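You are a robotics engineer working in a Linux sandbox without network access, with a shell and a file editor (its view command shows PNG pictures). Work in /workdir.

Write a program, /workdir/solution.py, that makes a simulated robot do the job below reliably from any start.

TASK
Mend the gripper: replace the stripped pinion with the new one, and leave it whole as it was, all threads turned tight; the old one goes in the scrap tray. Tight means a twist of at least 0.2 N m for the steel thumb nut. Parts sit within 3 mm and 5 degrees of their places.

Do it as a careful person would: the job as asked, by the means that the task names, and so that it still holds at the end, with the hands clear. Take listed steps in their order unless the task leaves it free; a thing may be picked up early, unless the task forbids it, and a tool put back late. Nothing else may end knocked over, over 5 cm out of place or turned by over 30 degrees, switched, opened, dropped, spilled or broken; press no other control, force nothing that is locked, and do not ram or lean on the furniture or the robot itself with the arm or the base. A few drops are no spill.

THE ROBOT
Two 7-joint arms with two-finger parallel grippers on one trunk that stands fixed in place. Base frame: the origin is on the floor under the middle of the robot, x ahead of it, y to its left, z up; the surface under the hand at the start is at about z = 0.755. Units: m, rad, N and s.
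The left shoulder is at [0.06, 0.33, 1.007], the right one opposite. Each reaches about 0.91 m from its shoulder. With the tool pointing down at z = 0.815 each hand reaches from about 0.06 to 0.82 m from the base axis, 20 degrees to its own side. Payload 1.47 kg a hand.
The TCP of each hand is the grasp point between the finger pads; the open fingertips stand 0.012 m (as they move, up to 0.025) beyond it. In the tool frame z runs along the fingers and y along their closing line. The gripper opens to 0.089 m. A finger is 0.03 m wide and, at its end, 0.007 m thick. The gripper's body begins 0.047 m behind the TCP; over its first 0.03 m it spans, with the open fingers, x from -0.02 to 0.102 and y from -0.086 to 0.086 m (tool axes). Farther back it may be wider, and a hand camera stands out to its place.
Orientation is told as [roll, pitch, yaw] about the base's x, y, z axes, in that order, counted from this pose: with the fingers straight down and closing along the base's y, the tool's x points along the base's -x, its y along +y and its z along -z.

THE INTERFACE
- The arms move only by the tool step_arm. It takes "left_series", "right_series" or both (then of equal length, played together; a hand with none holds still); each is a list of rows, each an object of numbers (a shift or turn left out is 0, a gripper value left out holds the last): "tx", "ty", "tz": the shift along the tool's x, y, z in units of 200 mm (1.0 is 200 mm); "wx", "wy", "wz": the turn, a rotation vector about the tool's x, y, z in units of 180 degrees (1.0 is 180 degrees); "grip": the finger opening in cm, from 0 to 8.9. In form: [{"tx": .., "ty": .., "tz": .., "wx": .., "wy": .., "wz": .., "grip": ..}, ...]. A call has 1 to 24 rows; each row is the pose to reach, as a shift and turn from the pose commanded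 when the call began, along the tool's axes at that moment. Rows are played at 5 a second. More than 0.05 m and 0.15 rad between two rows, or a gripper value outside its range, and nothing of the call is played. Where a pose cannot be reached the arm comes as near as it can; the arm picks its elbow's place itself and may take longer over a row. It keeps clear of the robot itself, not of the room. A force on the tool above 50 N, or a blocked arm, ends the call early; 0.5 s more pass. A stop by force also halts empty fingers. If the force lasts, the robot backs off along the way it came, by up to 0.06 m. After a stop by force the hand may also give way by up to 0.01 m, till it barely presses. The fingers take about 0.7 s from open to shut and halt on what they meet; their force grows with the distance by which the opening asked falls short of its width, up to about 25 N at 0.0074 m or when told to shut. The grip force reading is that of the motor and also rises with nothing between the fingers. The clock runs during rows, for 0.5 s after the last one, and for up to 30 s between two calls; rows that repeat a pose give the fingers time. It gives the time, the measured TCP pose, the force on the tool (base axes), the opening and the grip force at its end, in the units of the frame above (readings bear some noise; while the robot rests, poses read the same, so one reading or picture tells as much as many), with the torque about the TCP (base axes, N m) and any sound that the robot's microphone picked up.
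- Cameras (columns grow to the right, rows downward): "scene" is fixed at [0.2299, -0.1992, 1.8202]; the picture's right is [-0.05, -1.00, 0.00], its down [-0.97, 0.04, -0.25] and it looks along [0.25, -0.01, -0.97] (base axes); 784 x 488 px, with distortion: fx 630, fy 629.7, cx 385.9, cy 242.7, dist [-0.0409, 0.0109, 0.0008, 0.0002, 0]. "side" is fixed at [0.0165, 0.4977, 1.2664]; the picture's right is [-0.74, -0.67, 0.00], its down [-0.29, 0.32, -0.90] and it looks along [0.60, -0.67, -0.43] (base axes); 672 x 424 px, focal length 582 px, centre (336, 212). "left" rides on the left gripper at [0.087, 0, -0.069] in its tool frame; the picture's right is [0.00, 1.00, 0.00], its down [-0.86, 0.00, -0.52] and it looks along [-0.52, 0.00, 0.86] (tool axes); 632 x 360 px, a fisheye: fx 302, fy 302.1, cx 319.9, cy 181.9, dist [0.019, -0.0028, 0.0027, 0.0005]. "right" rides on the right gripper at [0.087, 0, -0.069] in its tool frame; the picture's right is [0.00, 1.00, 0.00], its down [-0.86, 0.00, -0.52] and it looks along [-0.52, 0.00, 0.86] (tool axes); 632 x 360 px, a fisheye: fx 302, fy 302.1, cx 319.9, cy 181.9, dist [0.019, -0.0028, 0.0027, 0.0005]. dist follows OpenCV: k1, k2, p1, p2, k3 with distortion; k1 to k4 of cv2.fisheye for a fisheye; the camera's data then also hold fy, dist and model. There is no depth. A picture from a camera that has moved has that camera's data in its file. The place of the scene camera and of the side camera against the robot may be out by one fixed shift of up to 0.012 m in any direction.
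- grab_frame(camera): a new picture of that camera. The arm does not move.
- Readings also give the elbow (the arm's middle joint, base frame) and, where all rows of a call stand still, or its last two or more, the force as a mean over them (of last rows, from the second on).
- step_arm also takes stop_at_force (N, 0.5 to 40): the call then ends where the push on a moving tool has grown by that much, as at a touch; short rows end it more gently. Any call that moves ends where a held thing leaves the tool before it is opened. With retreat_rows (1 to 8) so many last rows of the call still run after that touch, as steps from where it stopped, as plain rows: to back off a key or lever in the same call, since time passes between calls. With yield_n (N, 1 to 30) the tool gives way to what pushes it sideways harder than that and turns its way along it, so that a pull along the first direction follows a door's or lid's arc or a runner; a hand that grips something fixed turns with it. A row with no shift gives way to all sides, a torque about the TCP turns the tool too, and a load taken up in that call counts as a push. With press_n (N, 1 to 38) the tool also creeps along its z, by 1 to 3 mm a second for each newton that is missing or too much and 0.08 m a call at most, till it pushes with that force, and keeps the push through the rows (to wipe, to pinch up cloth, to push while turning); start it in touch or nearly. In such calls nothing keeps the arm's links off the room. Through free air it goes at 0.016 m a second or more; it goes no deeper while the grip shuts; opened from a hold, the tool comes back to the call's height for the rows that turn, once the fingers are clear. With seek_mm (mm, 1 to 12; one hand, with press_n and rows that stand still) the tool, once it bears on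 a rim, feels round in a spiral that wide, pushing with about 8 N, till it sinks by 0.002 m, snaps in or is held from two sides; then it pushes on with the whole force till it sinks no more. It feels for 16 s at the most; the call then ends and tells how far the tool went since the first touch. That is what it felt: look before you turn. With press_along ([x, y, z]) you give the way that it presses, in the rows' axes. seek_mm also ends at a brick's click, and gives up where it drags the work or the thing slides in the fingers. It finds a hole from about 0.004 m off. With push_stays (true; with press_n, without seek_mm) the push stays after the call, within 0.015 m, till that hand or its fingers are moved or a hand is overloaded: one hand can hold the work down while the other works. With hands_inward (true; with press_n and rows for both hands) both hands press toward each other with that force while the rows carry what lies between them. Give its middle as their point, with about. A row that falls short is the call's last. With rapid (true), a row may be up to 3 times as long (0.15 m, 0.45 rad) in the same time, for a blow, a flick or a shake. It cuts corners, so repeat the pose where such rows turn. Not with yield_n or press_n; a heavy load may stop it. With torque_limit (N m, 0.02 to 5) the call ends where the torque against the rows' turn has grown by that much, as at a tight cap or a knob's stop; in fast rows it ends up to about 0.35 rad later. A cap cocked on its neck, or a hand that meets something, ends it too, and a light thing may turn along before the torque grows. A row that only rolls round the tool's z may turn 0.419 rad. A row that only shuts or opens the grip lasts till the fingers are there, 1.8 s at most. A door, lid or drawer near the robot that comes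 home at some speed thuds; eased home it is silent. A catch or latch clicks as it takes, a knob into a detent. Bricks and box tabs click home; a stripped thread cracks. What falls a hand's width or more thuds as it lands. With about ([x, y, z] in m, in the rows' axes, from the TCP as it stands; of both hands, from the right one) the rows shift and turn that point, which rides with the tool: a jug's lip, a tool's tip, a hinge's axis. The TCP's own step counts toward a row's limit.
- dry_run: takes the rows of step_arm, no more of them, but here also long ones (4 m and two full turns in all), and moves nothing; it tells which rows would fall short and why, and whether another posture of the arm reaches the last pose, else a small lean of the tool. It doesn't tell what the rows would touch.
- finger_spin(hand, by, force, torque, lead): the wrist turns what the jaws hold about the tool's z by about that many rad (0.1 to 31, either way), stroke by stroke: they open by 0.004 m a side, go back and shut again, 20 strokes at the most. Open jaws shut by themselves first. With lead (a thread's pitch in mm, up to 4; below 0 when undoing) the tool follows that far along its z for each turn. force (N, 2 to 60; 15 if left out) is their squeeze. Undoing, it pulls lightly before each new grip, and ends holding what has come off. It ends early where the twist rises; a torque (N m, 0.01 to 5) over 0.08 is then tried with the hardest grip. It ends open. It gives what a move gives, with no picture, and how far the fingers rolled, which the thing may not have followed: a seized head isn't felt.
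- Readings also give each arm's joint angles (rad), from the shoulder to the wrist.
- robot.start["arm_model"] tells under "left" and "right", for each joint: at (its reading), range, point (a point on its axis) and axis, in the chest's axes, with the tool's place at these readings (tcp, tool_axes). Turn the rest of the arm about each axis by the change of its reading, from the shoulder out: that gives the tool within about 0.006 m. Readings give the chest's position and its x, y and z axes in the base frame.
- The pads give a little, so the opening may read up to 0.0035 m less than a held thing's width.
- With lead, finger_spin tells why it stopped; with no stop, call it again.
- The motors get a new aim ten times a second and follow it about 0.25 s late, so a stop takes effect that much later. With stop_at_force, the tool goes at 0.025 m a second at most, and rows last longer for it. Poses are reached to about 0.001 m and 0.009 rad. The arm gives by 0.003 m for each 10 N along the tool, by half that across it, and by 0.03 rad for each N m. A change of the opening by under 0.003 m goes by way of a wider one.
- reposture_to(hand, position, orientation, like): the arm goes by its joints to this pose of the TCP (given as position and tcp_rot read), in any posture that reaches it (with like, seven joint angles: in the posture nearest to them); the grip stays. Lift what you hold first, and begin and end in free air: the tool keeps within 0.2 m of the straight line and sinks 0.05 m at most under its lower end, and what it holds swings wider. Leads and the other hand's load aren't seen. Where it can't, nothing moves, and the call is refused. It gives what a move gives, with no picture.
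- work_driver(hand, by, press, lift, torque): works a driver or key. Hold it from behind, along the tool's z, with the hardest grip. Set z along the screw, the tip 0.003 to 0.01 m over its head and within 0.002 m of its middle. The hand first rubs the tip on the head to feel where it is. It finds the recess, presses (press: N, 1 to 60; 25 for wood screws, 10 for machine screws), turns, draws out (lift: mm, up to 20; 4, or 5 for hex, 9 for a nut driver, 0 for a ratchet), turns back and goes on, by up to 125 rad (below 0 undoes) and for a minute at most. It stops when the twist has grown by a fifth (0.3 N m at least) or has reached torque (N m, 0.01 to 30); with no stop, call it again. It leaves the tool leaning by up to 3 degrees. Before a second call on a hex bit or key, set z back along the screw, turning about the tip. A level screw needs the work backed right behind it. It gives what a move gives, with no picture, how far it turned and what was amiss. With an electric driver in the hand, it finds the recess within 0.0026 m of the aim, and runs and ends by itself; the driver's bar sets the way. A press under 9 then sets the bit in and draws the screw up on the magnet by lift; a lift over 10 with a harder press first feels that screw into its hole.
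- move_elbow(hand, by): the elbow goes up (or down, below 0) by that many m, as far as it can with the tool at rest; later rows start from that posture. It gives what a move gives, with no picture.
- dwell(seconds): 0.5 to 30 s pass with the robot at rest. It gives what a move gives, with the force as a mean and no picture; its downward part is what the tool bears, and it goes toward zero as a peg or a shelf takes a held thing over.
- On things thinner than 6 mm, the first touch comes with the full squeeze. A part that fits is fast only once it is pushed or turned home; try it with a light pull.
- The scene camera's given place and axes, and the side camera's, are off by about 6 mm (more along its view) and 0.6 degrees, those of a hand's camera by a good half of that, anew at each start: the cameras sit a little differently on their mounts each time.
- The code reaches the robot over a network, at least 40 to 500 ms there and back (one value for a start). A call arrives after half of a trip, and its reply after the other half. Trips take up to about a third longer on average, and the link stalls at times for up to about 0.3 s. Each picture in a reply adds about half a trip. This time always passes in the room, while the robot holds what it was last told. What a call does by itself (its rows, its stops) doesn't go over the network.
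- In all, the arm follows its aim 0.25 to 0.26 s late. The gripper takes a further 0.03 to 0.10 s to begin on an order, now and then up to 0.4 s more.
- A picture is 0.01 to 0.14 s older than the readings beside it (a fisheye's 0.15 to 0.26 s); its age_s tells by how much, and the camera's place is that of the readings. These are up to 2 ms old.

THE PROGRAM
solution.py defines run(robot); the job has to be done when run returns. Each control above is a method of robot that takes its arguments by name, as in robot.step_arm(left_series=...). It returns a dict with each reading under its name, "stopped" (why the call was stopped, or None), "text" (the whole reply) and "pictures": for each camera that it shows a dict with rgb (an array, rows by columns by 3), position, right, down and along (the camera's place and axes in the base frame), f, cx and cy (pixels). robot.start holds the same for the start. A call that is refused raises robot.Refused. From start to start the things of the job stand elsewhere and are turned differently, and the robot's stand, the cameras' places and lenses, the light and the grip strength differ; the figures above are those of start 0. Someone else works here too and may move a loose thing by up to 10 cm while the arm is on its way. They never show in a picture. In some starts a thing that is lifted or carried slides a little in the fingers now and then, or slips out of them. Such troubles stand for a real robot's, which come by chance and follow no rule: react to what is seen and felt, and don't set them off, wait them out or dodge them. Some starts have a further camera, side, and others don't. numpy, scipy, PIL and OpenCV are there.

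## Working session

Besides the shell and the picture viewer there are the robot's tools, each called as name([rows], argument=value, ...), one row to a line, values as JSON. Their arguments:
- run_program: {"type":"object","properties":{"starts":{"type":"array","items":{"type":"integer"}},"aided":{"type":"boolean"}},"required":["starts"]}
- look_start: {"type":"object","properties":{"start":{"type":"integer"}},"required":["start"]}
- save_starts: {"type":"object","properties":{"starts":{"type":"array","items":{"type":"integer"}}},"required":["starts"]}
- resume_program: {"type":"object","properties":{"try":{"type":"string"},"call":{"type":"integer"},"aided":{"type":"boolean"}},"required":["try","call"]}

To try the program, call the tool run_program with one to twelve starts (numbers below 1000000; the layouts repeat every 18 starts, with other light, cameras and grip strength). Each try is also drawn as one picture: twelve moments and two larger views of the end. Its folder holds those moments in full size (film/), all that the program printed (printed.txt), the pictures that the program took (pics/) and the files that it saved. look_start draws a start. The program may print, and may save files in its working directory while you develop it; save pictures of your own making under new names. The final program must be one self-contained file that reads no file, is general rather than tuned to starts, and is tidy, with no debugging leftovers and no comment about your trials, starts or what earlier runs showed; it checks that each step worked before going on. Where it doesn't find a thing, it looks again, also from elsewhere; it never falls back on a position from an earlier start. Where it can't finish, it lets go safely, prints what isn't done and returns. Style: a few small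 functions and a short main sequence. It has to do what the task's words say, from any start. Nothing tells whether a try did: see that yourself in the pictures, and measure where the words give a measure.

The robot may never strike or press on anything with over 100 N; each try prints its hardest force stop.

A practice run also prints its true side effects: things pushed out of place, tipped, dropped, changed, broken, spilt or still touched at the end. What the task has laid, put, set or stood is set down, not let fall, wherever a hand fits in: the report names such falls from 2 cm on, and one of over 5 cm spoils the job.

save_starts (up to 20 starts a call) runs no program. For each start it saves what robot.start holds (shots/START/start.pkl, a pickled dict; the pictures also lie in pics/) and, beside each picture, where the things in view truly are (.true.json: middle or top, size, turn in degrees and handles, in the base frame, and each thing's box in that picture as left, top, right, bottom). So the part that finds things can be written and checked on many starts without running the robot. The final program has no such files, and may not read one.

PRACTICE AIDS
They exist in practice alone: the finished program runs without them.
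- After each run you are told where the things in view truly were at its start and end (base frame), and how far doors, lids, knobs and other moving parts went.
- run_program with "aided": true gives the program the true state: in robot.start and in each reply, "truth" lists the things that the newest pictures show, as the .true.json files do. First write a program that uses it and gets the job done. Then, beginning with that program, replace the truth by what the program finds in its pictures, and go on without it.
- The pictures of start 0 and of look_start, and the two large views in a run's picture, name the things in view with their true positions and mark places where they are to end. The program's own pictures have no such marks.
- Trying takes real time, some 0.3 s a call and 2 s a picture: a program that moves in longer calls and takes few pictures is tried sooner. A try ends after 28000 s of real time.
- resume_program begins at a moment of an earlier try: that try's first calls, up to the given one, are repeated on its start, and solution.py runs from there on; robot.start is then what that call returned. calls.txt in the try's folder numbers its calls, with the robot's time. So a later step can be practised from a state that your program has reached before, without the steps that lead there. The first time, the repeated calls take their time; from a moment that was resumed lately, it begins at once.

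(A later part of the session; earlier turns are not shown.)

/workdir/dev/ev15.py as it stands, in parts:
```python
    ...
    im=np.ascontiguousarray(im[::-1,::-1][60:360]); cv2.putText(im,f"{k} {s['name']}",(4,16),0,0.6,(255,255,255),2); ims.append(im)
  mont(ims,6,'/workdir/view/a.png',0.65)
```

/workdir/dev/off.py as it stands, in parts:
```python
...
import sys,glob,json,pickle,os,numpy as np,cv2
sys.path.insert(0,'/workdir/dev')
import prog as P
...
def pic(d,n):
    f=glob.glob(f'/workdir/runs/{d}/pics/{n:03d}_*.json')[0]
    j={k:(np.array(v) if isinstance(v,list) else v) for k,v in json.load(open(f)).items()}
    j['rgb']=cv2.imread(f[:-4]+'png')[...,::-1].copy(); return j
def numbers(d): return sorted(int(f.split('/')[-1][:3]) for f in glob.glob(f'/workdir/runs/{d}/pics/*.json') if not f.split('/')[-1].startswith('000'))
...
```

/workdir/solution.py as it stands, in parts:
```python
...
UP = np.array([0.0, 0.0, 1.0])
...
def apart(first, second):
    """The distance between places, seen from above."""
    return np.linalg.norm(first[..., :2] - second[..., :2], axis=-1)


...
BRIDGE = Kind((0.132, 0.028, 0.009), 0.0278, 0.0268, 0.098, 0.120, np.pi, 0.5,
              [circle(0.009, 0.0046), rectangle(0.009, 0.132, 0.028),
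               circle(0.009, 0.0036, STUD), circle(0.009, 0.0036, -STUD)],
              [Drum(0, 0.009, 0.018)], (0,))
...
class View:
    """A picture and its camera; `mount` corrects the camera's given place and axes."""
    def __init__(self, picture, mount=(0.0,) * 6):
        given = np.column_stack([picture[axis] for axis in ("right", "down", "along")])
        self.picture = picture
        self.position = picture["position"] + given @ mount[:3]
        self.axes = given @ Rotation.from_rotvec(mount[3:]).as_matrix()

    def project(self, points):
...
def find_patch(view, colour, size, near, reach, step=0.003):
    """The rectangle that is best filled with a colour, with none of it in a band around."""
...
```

run_program(starts=[121,119,132,133,134,135,136,137,138,139,140,141])

```text
start 121: the program ran to its end; ended at 833 s after 398 calls; force stops 0; side effects: none; picture: runs/038_start121/film.png
truly, at the start (base frame, m): pinion middle [0.514, -0.265, 0.767], turned 176.0 degrees; bronze sleeve middle [0.62, -0.12, 0.845], turned -90.0 degrees; bearing bridge middle [0.62, -0.12, 0.857], turned -90.0 degrees; steel thumb nut middle [0.62, -0.068, 0.869], turned -90.0 degrees; steel thumb nut middle [0.62, -0.172, 0.869], turned -90.0 degrees; stripped pinion middle [0.62, -0.12, 0.827], turned -90.0 degrees; scrap top [0.58, 0.09, 0.759], turned -90.0 degrees; scrap tray middle [0.58, 0.09, 0.769], turned -90.0 degrees
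truly, at the end (base frame, m): pinion middle [0.62, -0.12, 0.827], turned -178.0 degrees; bronze sleeve middle [0.62, -0.12, 0.845], turned -90.0 degrees; bearing bridge middle [0.62, -0.12, 0.857], turned -89.0 degrees; steel thumb nut middle [0.62, -0.068, 0.869], turned 132.0 degrees; steel thumb nut middle [0.62, -0.172, 0.869], turned 145.0 degrees; stripped pinion middle [0.58, 0.093, 0.771], turned -92.0 degrees; scrap top [0.58, 0.09, 0.759], turned -90.0 degrees; scrap tray middle [0.58, 0.09, 0.769], turned -90.0 degrees; gripper leaflet middle [0.782, -0.424, 0.888], turned -88.0 degrees
All steps are done.

start 119: the program ran to its end; ended at 766 s after 392 calls; force stops 0; side effects: none; picture: runs/038_start119/film.png
truly, at the start (base frame, m): pinion middle [0.479, -0.259, 0.767], turned 112.0 degrees; bearing bridge middle [0.57, -0.12, 0.857], turned -90.0 degrees; steel thumb nut middle [0.57, -0.068, 0.869], turned -90.0 degrees; steel thumb nut middle [0.57, -0.172, 0.869], turned -90.0 degrees; stripped pinion middle [0.57, -0.12, 0.827], turned -90.0 degrees; scrap top [0.53, 0.09, 0.759], turned -90.0 degrees; scrap tray middle [0.53, 0.09, 0.769], turned -90.0 degrees; gripper leaflet middle [0.668, -0.421, 0.888], turned -89.0 degrees
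truly, at the end (base frame, m): pinion middle [0.57, -0.12, 0.827], turned 88.0 degrees; bearing bridge middle [0.57, -0.12, 0.857], turned -90.0 degrees; steel thumb nut middle [0.57, -0.068, 0.869], turned -25.0 degrees; steel thumb nut middle [0.57, -0.172, 0.869], turned 26.0 degrees; stripped pinion middle [0.53, 0.093, 0.771], turned -90.0 degrees; scrap top [0.531, 0.09, 0.759], turned -90.0 degrees; scrap tray middle [0.531, 0.09, 0.769], turned -90.0 degrees; gripper leaflet middle [0.668, -0.421, 0.888], turned -89.0 degrees
All steps are done.

start 132: the program ran to its end; ended at 756 s after 391 calls; force stops 0; side effects: none; picture: runs/038_start132/film.png
truly, at the start (base frame, m): pinion middle [0.419, -0.191, 0.767], turned 96.0 degrees; bronze sleeve middle [0.52, -0.02, 0.845], turned -90.0 degrees; bearing bridge middle [0.52, -0.02, 0.857], turned -90.0 degrees; steel thumb nut middle [0.52, 0.032, 0.869], turned -90.0 degrees; steel thumb nut middle [0.52, -0.072, 0.869], turned -90.0 degrees; stripped pinion middle [0.52, -0.02, 0.827], turned -90.0 degrees; scrap top [0.48, 0.19, 0.759], turned -90.0 degrees; gripper leaflet middle [0.628, -0.323, 0.888], turned -95.0 degrees; scrap tray middle [0.48, 0.19, 0.769], turned -90.0 degrees
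truly, at the end (base frame, m): pinion middle [0.52, -0.02, 0.827], turned 91.0 degrees; bronze sleeve middle [0.52, -0.02, 0.845], turned -90.0 degrees; bearing bridge middle [0.52, -0.02, 0.857], turned -90.0 degrees; steel thumb nut middle [0.52, 0.032, 0.869], turned 158.0 degrees; steel thumb nut middle [0.52, -0.072, 0.869], turned 26.0 degrees; stripped pinion middle [0.482, 0.19, 0.771], turned -90.0 degrees; scrap top [0.48, 0.19, 0.759], turned -90.0 degrees; scrap tray middle [0.48, 0.19, 0.769], turned -90.0 degrees; gripper leaflet middle [0.628, -0.323, 0.888], turned -95.0 degrees
All steps are done.

start 133: the program ran to its end; ended at 815 s after 388 calls; force stops 0; side effects: none; picture: runs/038_start133/film.png
truly, at the start (base frame, m): pinion middle [0.369, -0.2, 0.767], turned 51.0 degrees; bronze sleeve middle [0.47, -0.07, 0.845], turned -90.0 degrees; bearing bridge middle [0.47, -0.07, 0.857], turned -90.0 degrees; steel thumb nut middle [0.47, -0.018, 0.869], turned -90.0 degrees; steel thumb nut middle [0.47, -0.122, 0.869], turned -90.0 degrees; stripped pinion middle [0.47, -0.07, 0.827], turned -90.0 degrees; scrap top [0.43, 0.14, 0.759], turned -90.0 degrees; scrap tray middle [0.43, 0.14, 0.769], turned -90.0 degrees; gripper leaflet middle [0.605, -0.383, 0.888], turned -93.0 degrees
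truly, at the end (base frame, m): pinion middle [0.47, -0.07, 0.827], turned 92.0 degrees; bronze sleeve middle [0.47, -0.07, 0.845], turned -89.0 degrees; bearing bridge middle [0.47, -0.07, 0.857], turned -89.0 degrees; steel thumb nut middle [0.47, -0.018, 0.869], turned 144.0 degrees; steel thumb nut middle [0.47, -0.122, 0.869], turned 146.0 degrees; stripped pinion middle [0.429, 0.142, 0.771], turned -95.0 degrees; scrap top [0.43, 0.14, 0.759], turned -90.0 degrees; scrap tray middle [0.43, 0.14, 0.769], turned -90.0 degrees; gripper leaflet middle [0.605, -0.383, 0.888], turned -93.0 degrees
All steps are done.

start 134: the program ran to its end; ended at 862 s after 423 calls; force stops 0; side effects: none; picture: runs/038_start134/film.png
truly, at the start (base frame, m): pinion middle [0.539, -0.131, 0.767], turned -76.0 degrees; bronze sleeve middle [0.62, 0.03, 0.845], turned -90.0 degrees; bearing bridge middle [0.62, 0.03, 0.857], turned -90.0 degrees; steel thumb nut middle [0.62, 0.082, 0.869], turned -90.0 degrees; steel thumb nut middle [0.62, -0.022, 0.869], turned -90.0 degrees; stripped pinion middle [0.62, 0.03, 0.827], turned -90.0 degrees; scrap top [0.58, 0.24, 0.759], turned -90.0 degrees; scrap tray middle [0.58, 0.24, 0.769], turned -90.0 degrees
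truly, at the end (base frame, m): pinion middle [0.62, 0.03, 0.827], turned -90.0 degrees; bronze sleeve middle [0.62, 0.03, 0.845], turned -90.0 degrees; bearing bridge middle [0.62, 0.03, 0.857], turned -90.0 degrees; steel thumb nut middle [0.62, 0.082, 0.869], turned 98.0 degrees; steel thumb nut middle [0.62, -0.022, 0.869], turned 27.0 degrees; stripped pinion middle [0.58, 0.242, 0.771], turned -90.0 degrees; scrap top [0.581, 0.24, 0.759], turned -90.0 degrees; scrap tray middle [0.581, 0.24, 0.769], turned -90.0 degrees; gripper leaflet middle [0.741, -0.276, 0.888], turned -87.0 degrees
All steps are done.

start 135: the program ran to its end; ended at 841 s after 388 calls; force stops 0; side effects: none; picture: runs/038_start135/film.png
truly, at the start (base frame, m): pinion middle [0.47, -0.107, 0.767], turned -68.0 degrees; bearing bridge middle [0.57, -0.02, 0.857], turned -90.0 degrees; steel thumb nut middle [0.57, 0.032, 0.869], turned -90.0 degrees; steel thumb nut middle [0.57, -0.072, 0.869], turned -90.0 degrees; stripped pinion middle [0.57, -0.02, 0.827], turned -90.0 degrees; scrap top [0.53, 0.19, 0.759], turned -90.0 degrees; scrap tray middle [0.53, 0.19, 0.769], turned -90.0 degrees
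truly, at the end (base frame, m): pinion middle [0.57, -0.02, 0.827], turned -88.0 degrees; bearing bridge middle [0.57, -0.02, 0.857], turned -90.0 degrees; steel thumb nut middle [0.57, 0.032, 0.869], turned 116.0 degrees; steel thumb nut middle [0.57, -0.072, 0.869], turned 168.0 degrees; stripped pinion middle [0.523, 0.185, 0.771], turned -90.0 degrees; scrap top [0.531, 0.191, 0.759], turned -90.0 degrees; scrap tray middle [0.531, 0.191, 0.769], turned -90.0 degrees; gripper leaflet middle [0.712, -0.327, 0.888], turned -89.0 degrees
All steps are done.

start 136: the program ran to its end; ended at 931 s after 490 calls; force stops 0; side effects: none; picture: runs/038_start136/film.png
truly, at the start (base frame, m): pinion middle [0.445, -0.241, 0.767], turned -167.0 degrees; bronze sleeve middle [0.62, 0.03, 0.845], turned -90.0 degrees; bearing bridge middle [0.62, 0.03, 0.857], turned -90.0 degrees; steel thumb nut middle [0.62, 0.082, 0.869], turned -90.0 degrees; steel thumb nut middle [0.62, -0.022, 0.869], turned -90.0 degrees; stripped pinion middle [0.62, 0.03, 0.827], turned -90.0 degrees; scrap top [0.604, 0.166, 0.764], turned -11.0 degrees; scrap tray middle [0.604, 0.167, 0.773], turned -11.0 degrees
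truly, at the end (base frame, m): pinion middle [0.62, 0.03, 0.827], turned -180.0 degrees; bronze sleeve middle [0.62, 0.03, 0.845], turned -90.0 degrees; bearing bridge middle [0.62, 0.03, 0.857], turned -90.0 degrees; steel thumb nut middle [0.62, 0.082, 0.869], turned 98.0 degrees; steel thumb nut middle [0.62, -0.022, 0.869], turned -108.0 degrees; stripped pinion middle [0.606, 0.164, 0.776], turned -91.0 degrees; scrap top [0.604, 0.166, 0.764], turned -11.0 degrees; scrap tray middle [0.604, 0.167, 0.773], turned -11.0 degrees
Starting afresh, as the left hand was stopped in row 11 (left hand): the held thing left the tool; the commanded pose is now the measured one.
All steps are done.

start 137: the program ran to its end; ended at 770 s after 404 calls; force stops 0; side effects: none; picture: runs/038_start137/film.png
truly, at the start (base frame, m): pinion middle [0.479, -0.259, 0.767], turned 112.0 degrees; bearing bridge middle [0.57, -0.12, 0.857], turned -90.0 degrees; steel thumb nut middle [0.57, -0.068, 0.869], turned -90.0 degrees; steel thumb nut middle [0.57, -0.172, 0.869], turned -90.0 degrees; stripped pinion middle [0.57, -0.12, 0.827], turned -90.0 degrees; scrap top [0.53, 0.09, 0.759], turned -90.0 degrees; scrap tray middle [0.53, 0.09, 0.769], turned -90.0 degrees
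truly, at the end (base frame, m): pinion middle [0.57, -0.12, 0.827], turned 88.0 degrees; bearing bridge middle [0.57, -0.12, 0.857], turned -90.0 degrees; steel thumb nut middle [0.57, -0.068, 0.869], turned -4.0 degrees; steel thumb nut middle [0.57, -0.172, 0.869], turned 23.0 degrees; stripped pinion middle [0.531, 0.091, 0.771], turned -90.0 degrees; scrap top [0.531, 0.09, 0.759], turned -90.0 degrees; scrap tray middle [0.531, 0.09, 0.769], turned -90.0 degrees; gripper leaflet middle [0.668, -0.421, 0.888], turned -89.0 degrees
All steps are done.

start 138: the program ran to its end; ended at 771 s after 426 calls; force stops 0; side effects: none; picture: runs/038_start138/film.png
truly, at the start (base frame, m): pinion middle [0.503, -0.347, 0.767], turned -11.0 degrees; bronze sleeve middle [0.57, -0.07, 0.845], turned -90.0 degrees; bearing bridge middle [0.57, -0.07, 0.857], turned -90.0 degrees; steel thumb nut middle [0.57, -0.018, 0.869], turned -90.0 degrees; steel thumb nut middle [0.57, -0.122, 0.869], turned -90.0 degrees; stripped pinion middle [0.57, -0.07, 0.827], turned -90.0 degrees; scrap top [0.53, 0.14, 0.759], turned -90.0 degrees; scrap tray middle [0.53, 0.14, 0.769], turned -90.0 degrees; gripper leaflet middle [0.703, -0.386, 0.888], turned -91.0 degrees
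truly, at the end (base frame, m): pinion middle [0.57, -0.07, 0.827], turned -1.0 degrees; bronze sleeve middle [0.57, -0.07, 0.845], turned -90.0 degrees; bearing bridge middle [0.57, -0.07, 0.857], turned -90.0 degrees; steel thumb nut middle [0.57, -0.018, 0.869], turned 58.0 degrees; steel thumb nut middle [0.57, -0.122, 0.869], turned 81.0 degrees; stripped pinion middle [0.532, 0.141, 0.771], turned -90.0 degrees; scrap top [0.53, 0.14, 0.759], turned -90.0 degrees; scrap tray middle [0.53, 0.14, 0.769], turned -90.0 degrees; gripper leaflet middle [0.703, -0.386, 0.888], turned -91.0 degrees
All steps are done.

start 139: the program ran to its end; ended at 1176 s after 632 calls; force stops 0; side effects: none; picture: runs/038_start139/film.png
truly, at the start (base frame, m): pinion middle [0.514, -0.265, 0.767], turned 176.0 degrees; bronze sleeve middle [0.62, -0.12, 0.845], turned -90.0 degrees; bearing bridge middle [0.62, -0.12, 0.857], turned -90.0 degrees; steel thumb nut middle [0.62, -0.068, 0.869], turned -90.0 degrees; steel thumb nut middle [0.62, -0.172, 0.869], turned -90.0 degrees; stripped pinion middle [0.62, -0.12, 0.827], turned -90.0 degrees; scrap top [0.58, 0.09, 0.759], turned -90.0 degrees; scrap tray middle [0.58, 0.09, 0.769], turned -90.0 degrees
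truly, at the end (base frame, m): pinion middle [0.62, -0.12, 0.827], turned -178.0 degrees; bronze sleeve middle [0.62, -0.12, 0.845], turned -90.0 degrees; bearing bridge middle [0.62, -0.12, 0.857], turned -89.0 degrees; steel thumb nut middle [0.62, -0.068, 0.869], turned 12.0 degrees; steel thumb nut middle [0.62, -0.172, 0.869], turned 153.0 degrees; stripped pinion middle [0.578, 0.09, 0.771], turned -90.0 degrees; scrap top [0.58, 0.09, 0.759], turned -90.0 degrees; scrap tray middle [0.58, 0.09, 0.769], turned -90.0 degrees; gripper leaflet middle [0.782, -0.424, 0.888], turned -88.0 degrees
Starting afresh, as the right hand was stopped in row 9 (right hand): the held thing left the tool; the commanded pose is now the measured one.
Starting afresh, as the right hand was stopped in row 8 (right hand): the held thing left the tool; the commanded pose is now the measured one.
Starting afresh, as the right hand was stopped in row 8 (right hand): the held thing left the tool; the commanded pose is now the measured one.
All steps are done.

start 140: the program ran to its end; ended at 778 s after 420 calls; force stops 0; side effects: none; picture: runs/038_start140/film.png
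truly, at the start (base frame, m): pinion middle [0.365, -0.259, 0.767], turned -143.0 degrees; bronze sleeve middle [0.47, -0.07, 0.845], turned -90.0 degrees; bearing bridge middle [0.47, -0.07, 0.857], turned -90.0 degrees; steel thumb nut middle [0.47, -0.018, 0.869], turned -90.0 degrees; steel thumb nut middle [0.47, -0.122, 0.869], turned -90.0 degrees; stripped pinion middle [0.47, -0.07, 0.827], turned -90.0 degrees; scrap top [0.47, 0.073, 0.759], turned 178.0 degrees; scrap tray middle [0.47, 0.073, 0.769], turned 178.0 degrees; gripper leaflet middle [0.571, -0.381, 0.888], turned -92.0 degrees
truly, at the end (base frame, m): pinion middle [0.47, -0.07, 0.827], turned -178.0 degrees; bronze sleeve middle [0.47, -0.07, 0.845], turned -90.0 degrees; bearing bridge middle [0.47, -0.07, 0.857], turned -90.0 degrees; steel thumb nut middle [0.47, -0.018, 0.869], turned 147.0 degrees; steel thumb nut middle [0.47, -0.122, 0.869], turned 148.0 degrees; stripped pinion middle [0.47, 0.077, 0.771], turned -90.0 degrees; scrap top [0.471, 0.074, 0.759], turned 178.0 degrees; scrap tray middle [0.471, 0.074, 0.769], turned 178.0 degrees; gripper leaflet middle [0.571, -0.381, 0.888], turned -92.0 degrees
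All steps are done.

start 141: the program ran to its end; ended at 782 s after 439 calls; force stops 0; side effects: none; picture: runs/038_start141/film.png
truly, at the start (base frame, m): pinion middle [0.419, -0.088, 0.767], turned -120.0 degrees; bearing bridge middle [0.52, 0.08, 0.857], turned -90.0 degrees; steel thumb nut middle [0.52, 0.132, 0.869], turned -90.0 degrees; steel thumb nut middle [0.52, 0.028, 0.869], turned -90.0 degrees; stripped pinion middle [0.52, 0.08, 0.827], turned -90.0 degrees; scrap top [0.48, 0.29, 0.759], turned -90.0 degrees; gripper leaflet middle [0.669, -0.225, 0.888], turned -90.0 degrees; scrap tray middle [0.48, 0.29, 0.769], turned -90.0 degrees
truly, at the end (base frame, m): pinion middle [0.52, 0.08, 0.827], turned -90.0 degrees; bearing bridge middle [0.52, 0.08, 0.857], turned -90.0 degrees; steel thumb nut middle [0.52, 0.132, 0.869], turned 106.0 degrees; steel thumb nut middle [0.52, 0.028, 0.869], turned -5.0 degrees; stripped pinion middle [0.479, 0.292, 0.771], turned -90.0 degrees; scrap top [0.48, 0.29, 0.759], turned -90.0 degrees; scrap tray middle [0.48, 0.29, 0.769], turned -90.0 degrees; gripper leaflet middle [0.669, -0.225, 0.888], turned -90.0 degrees
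All steps are done.
```

```bash
cd /workdir; cmp solution.py runs/038_start141/solution.py && echo "same as tested"; grep -n -i "open(\|pickle\|truth\|import os\|start [0-9]\|debug\|imwrite" solution.py; grep -l "slip on it" runs/038_*/printed.txt; python3 - <<'E'
import sys; sys.path.insert(0,'/workdir/dev')
from off import *
import glob
O={132:(.52,-.02),133:(.47,-.07),134:(.62,.03),135:(.57,-.02),136:(.62,.03),137:(.57,-.12),138:(.57,-.07),139:(.62,-.12),140:(.47,-.07),141:(.52,.08)}
top,bot=[],[]
for s,o in O.items():
    d=f'038_start{s}'; o=np.array([*o,.755]); cand=[]
    for n in numbers(d):
        p=pic(d,n); z=-.52*p['down']+.86*p['along']; x=-.86*p['down']-.52*p['along']; tcp=p['position']-.087*x+.069*z
        cand.append((n,tcp,p))
    def crop(p,pt,r):
        u,v=View(p).project(pt).astype(int); im=np.pad(p['rgb'],((100,100),(100,100),(0,0)))[v+100-r:v+100+r,u+100-r:u+100+r]
        im=cv2.resize(im,(190,190),interpolation=cv2.INTER_CUBIC); cv2.putText(im,str(s),(4,16),0,.55,(255,255,0),2); return im
    # the last view over the shaft that shows no bridge
    last=[c for c in cand if apart(c[1],o)<.008 and c[1][2]>.925 and c[1][2]<.94 and find_patch(View(c[2]),blue,BRIDGE.size,o+.098*UP,.005).score<.3][-1]
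    top.append(crop(last[2],o+.09*UP,55)); bot.append(crop(cand[-1][2],o+.105*UP,100))
rows=[np.hstack(top[:5]),np.hstack(bot[:5]),np.hstack(top[5:]),np.hstack(bot[5:])]
cv2.imwrite('/workdir/view/a.png',np.vstack(rows)[...,::-1])
E
```

```text
same as tested
```

View /workdir/view/a.png

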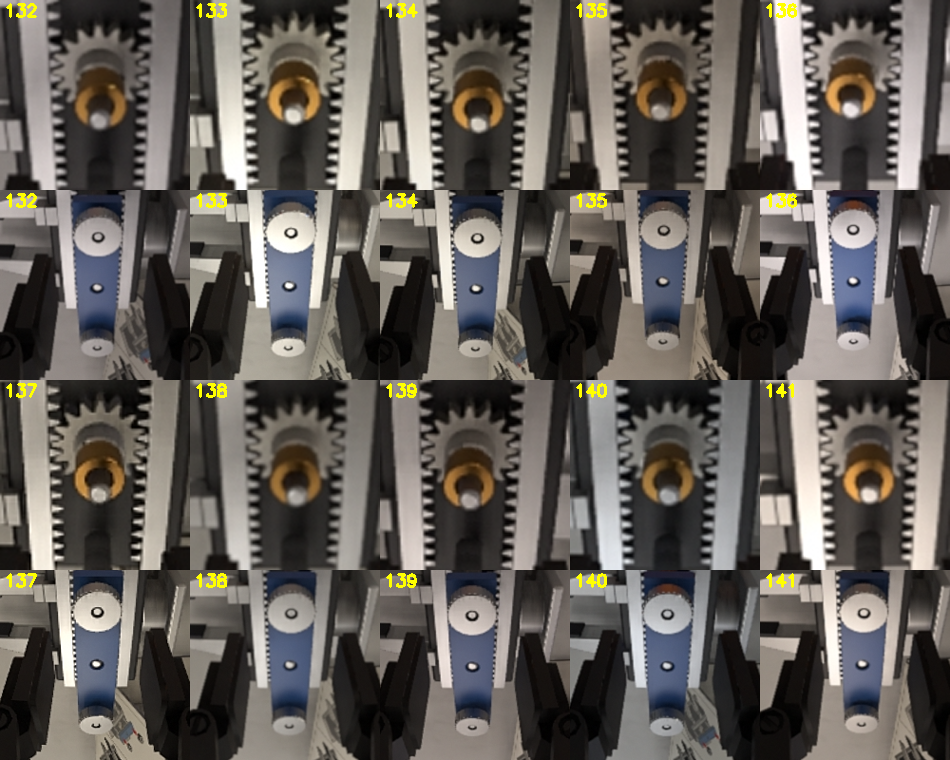

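View /workdir/runs/038_start139/film.png

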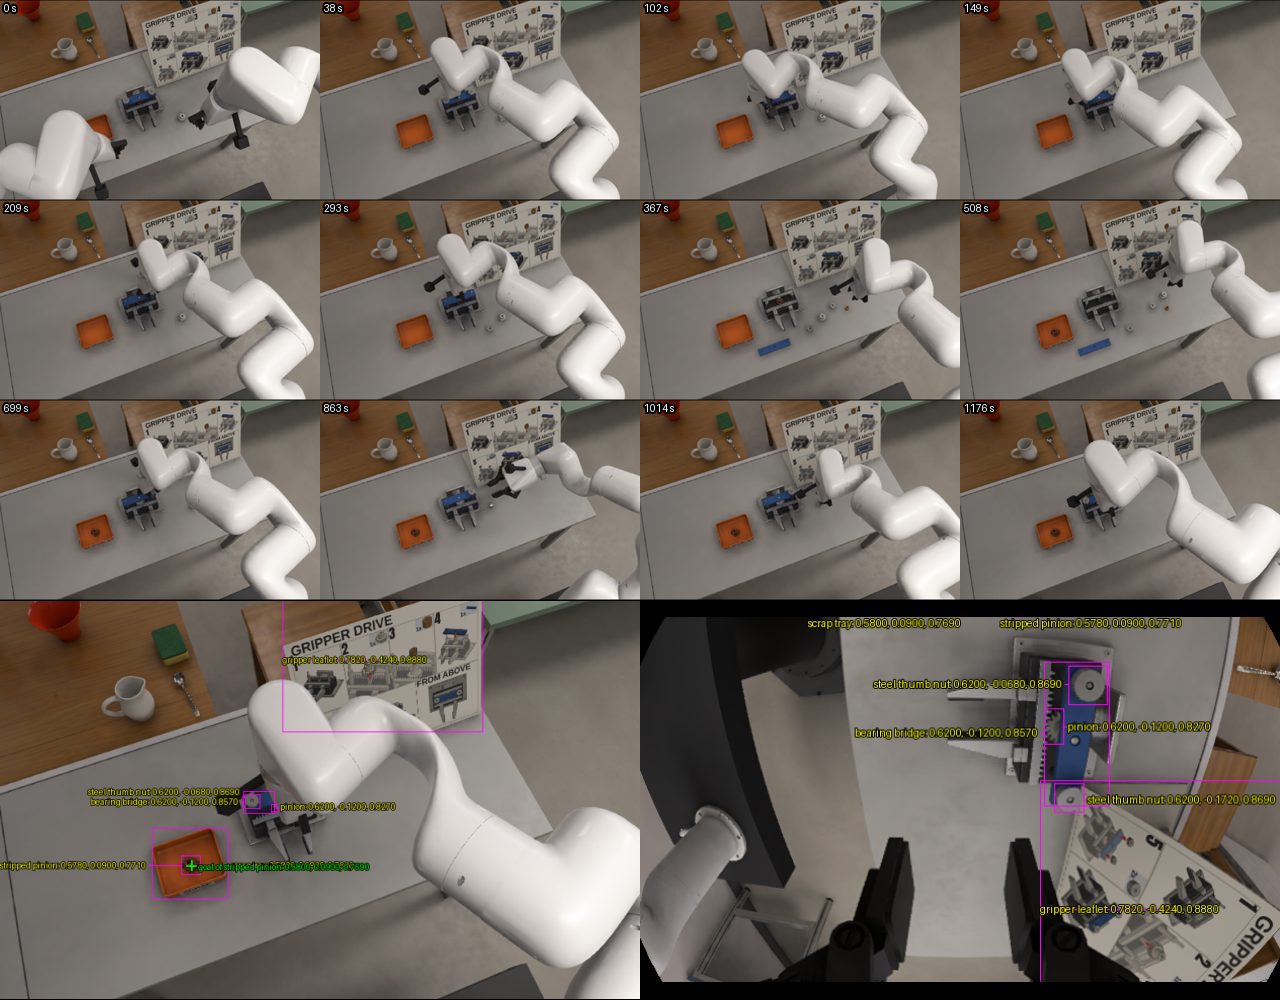

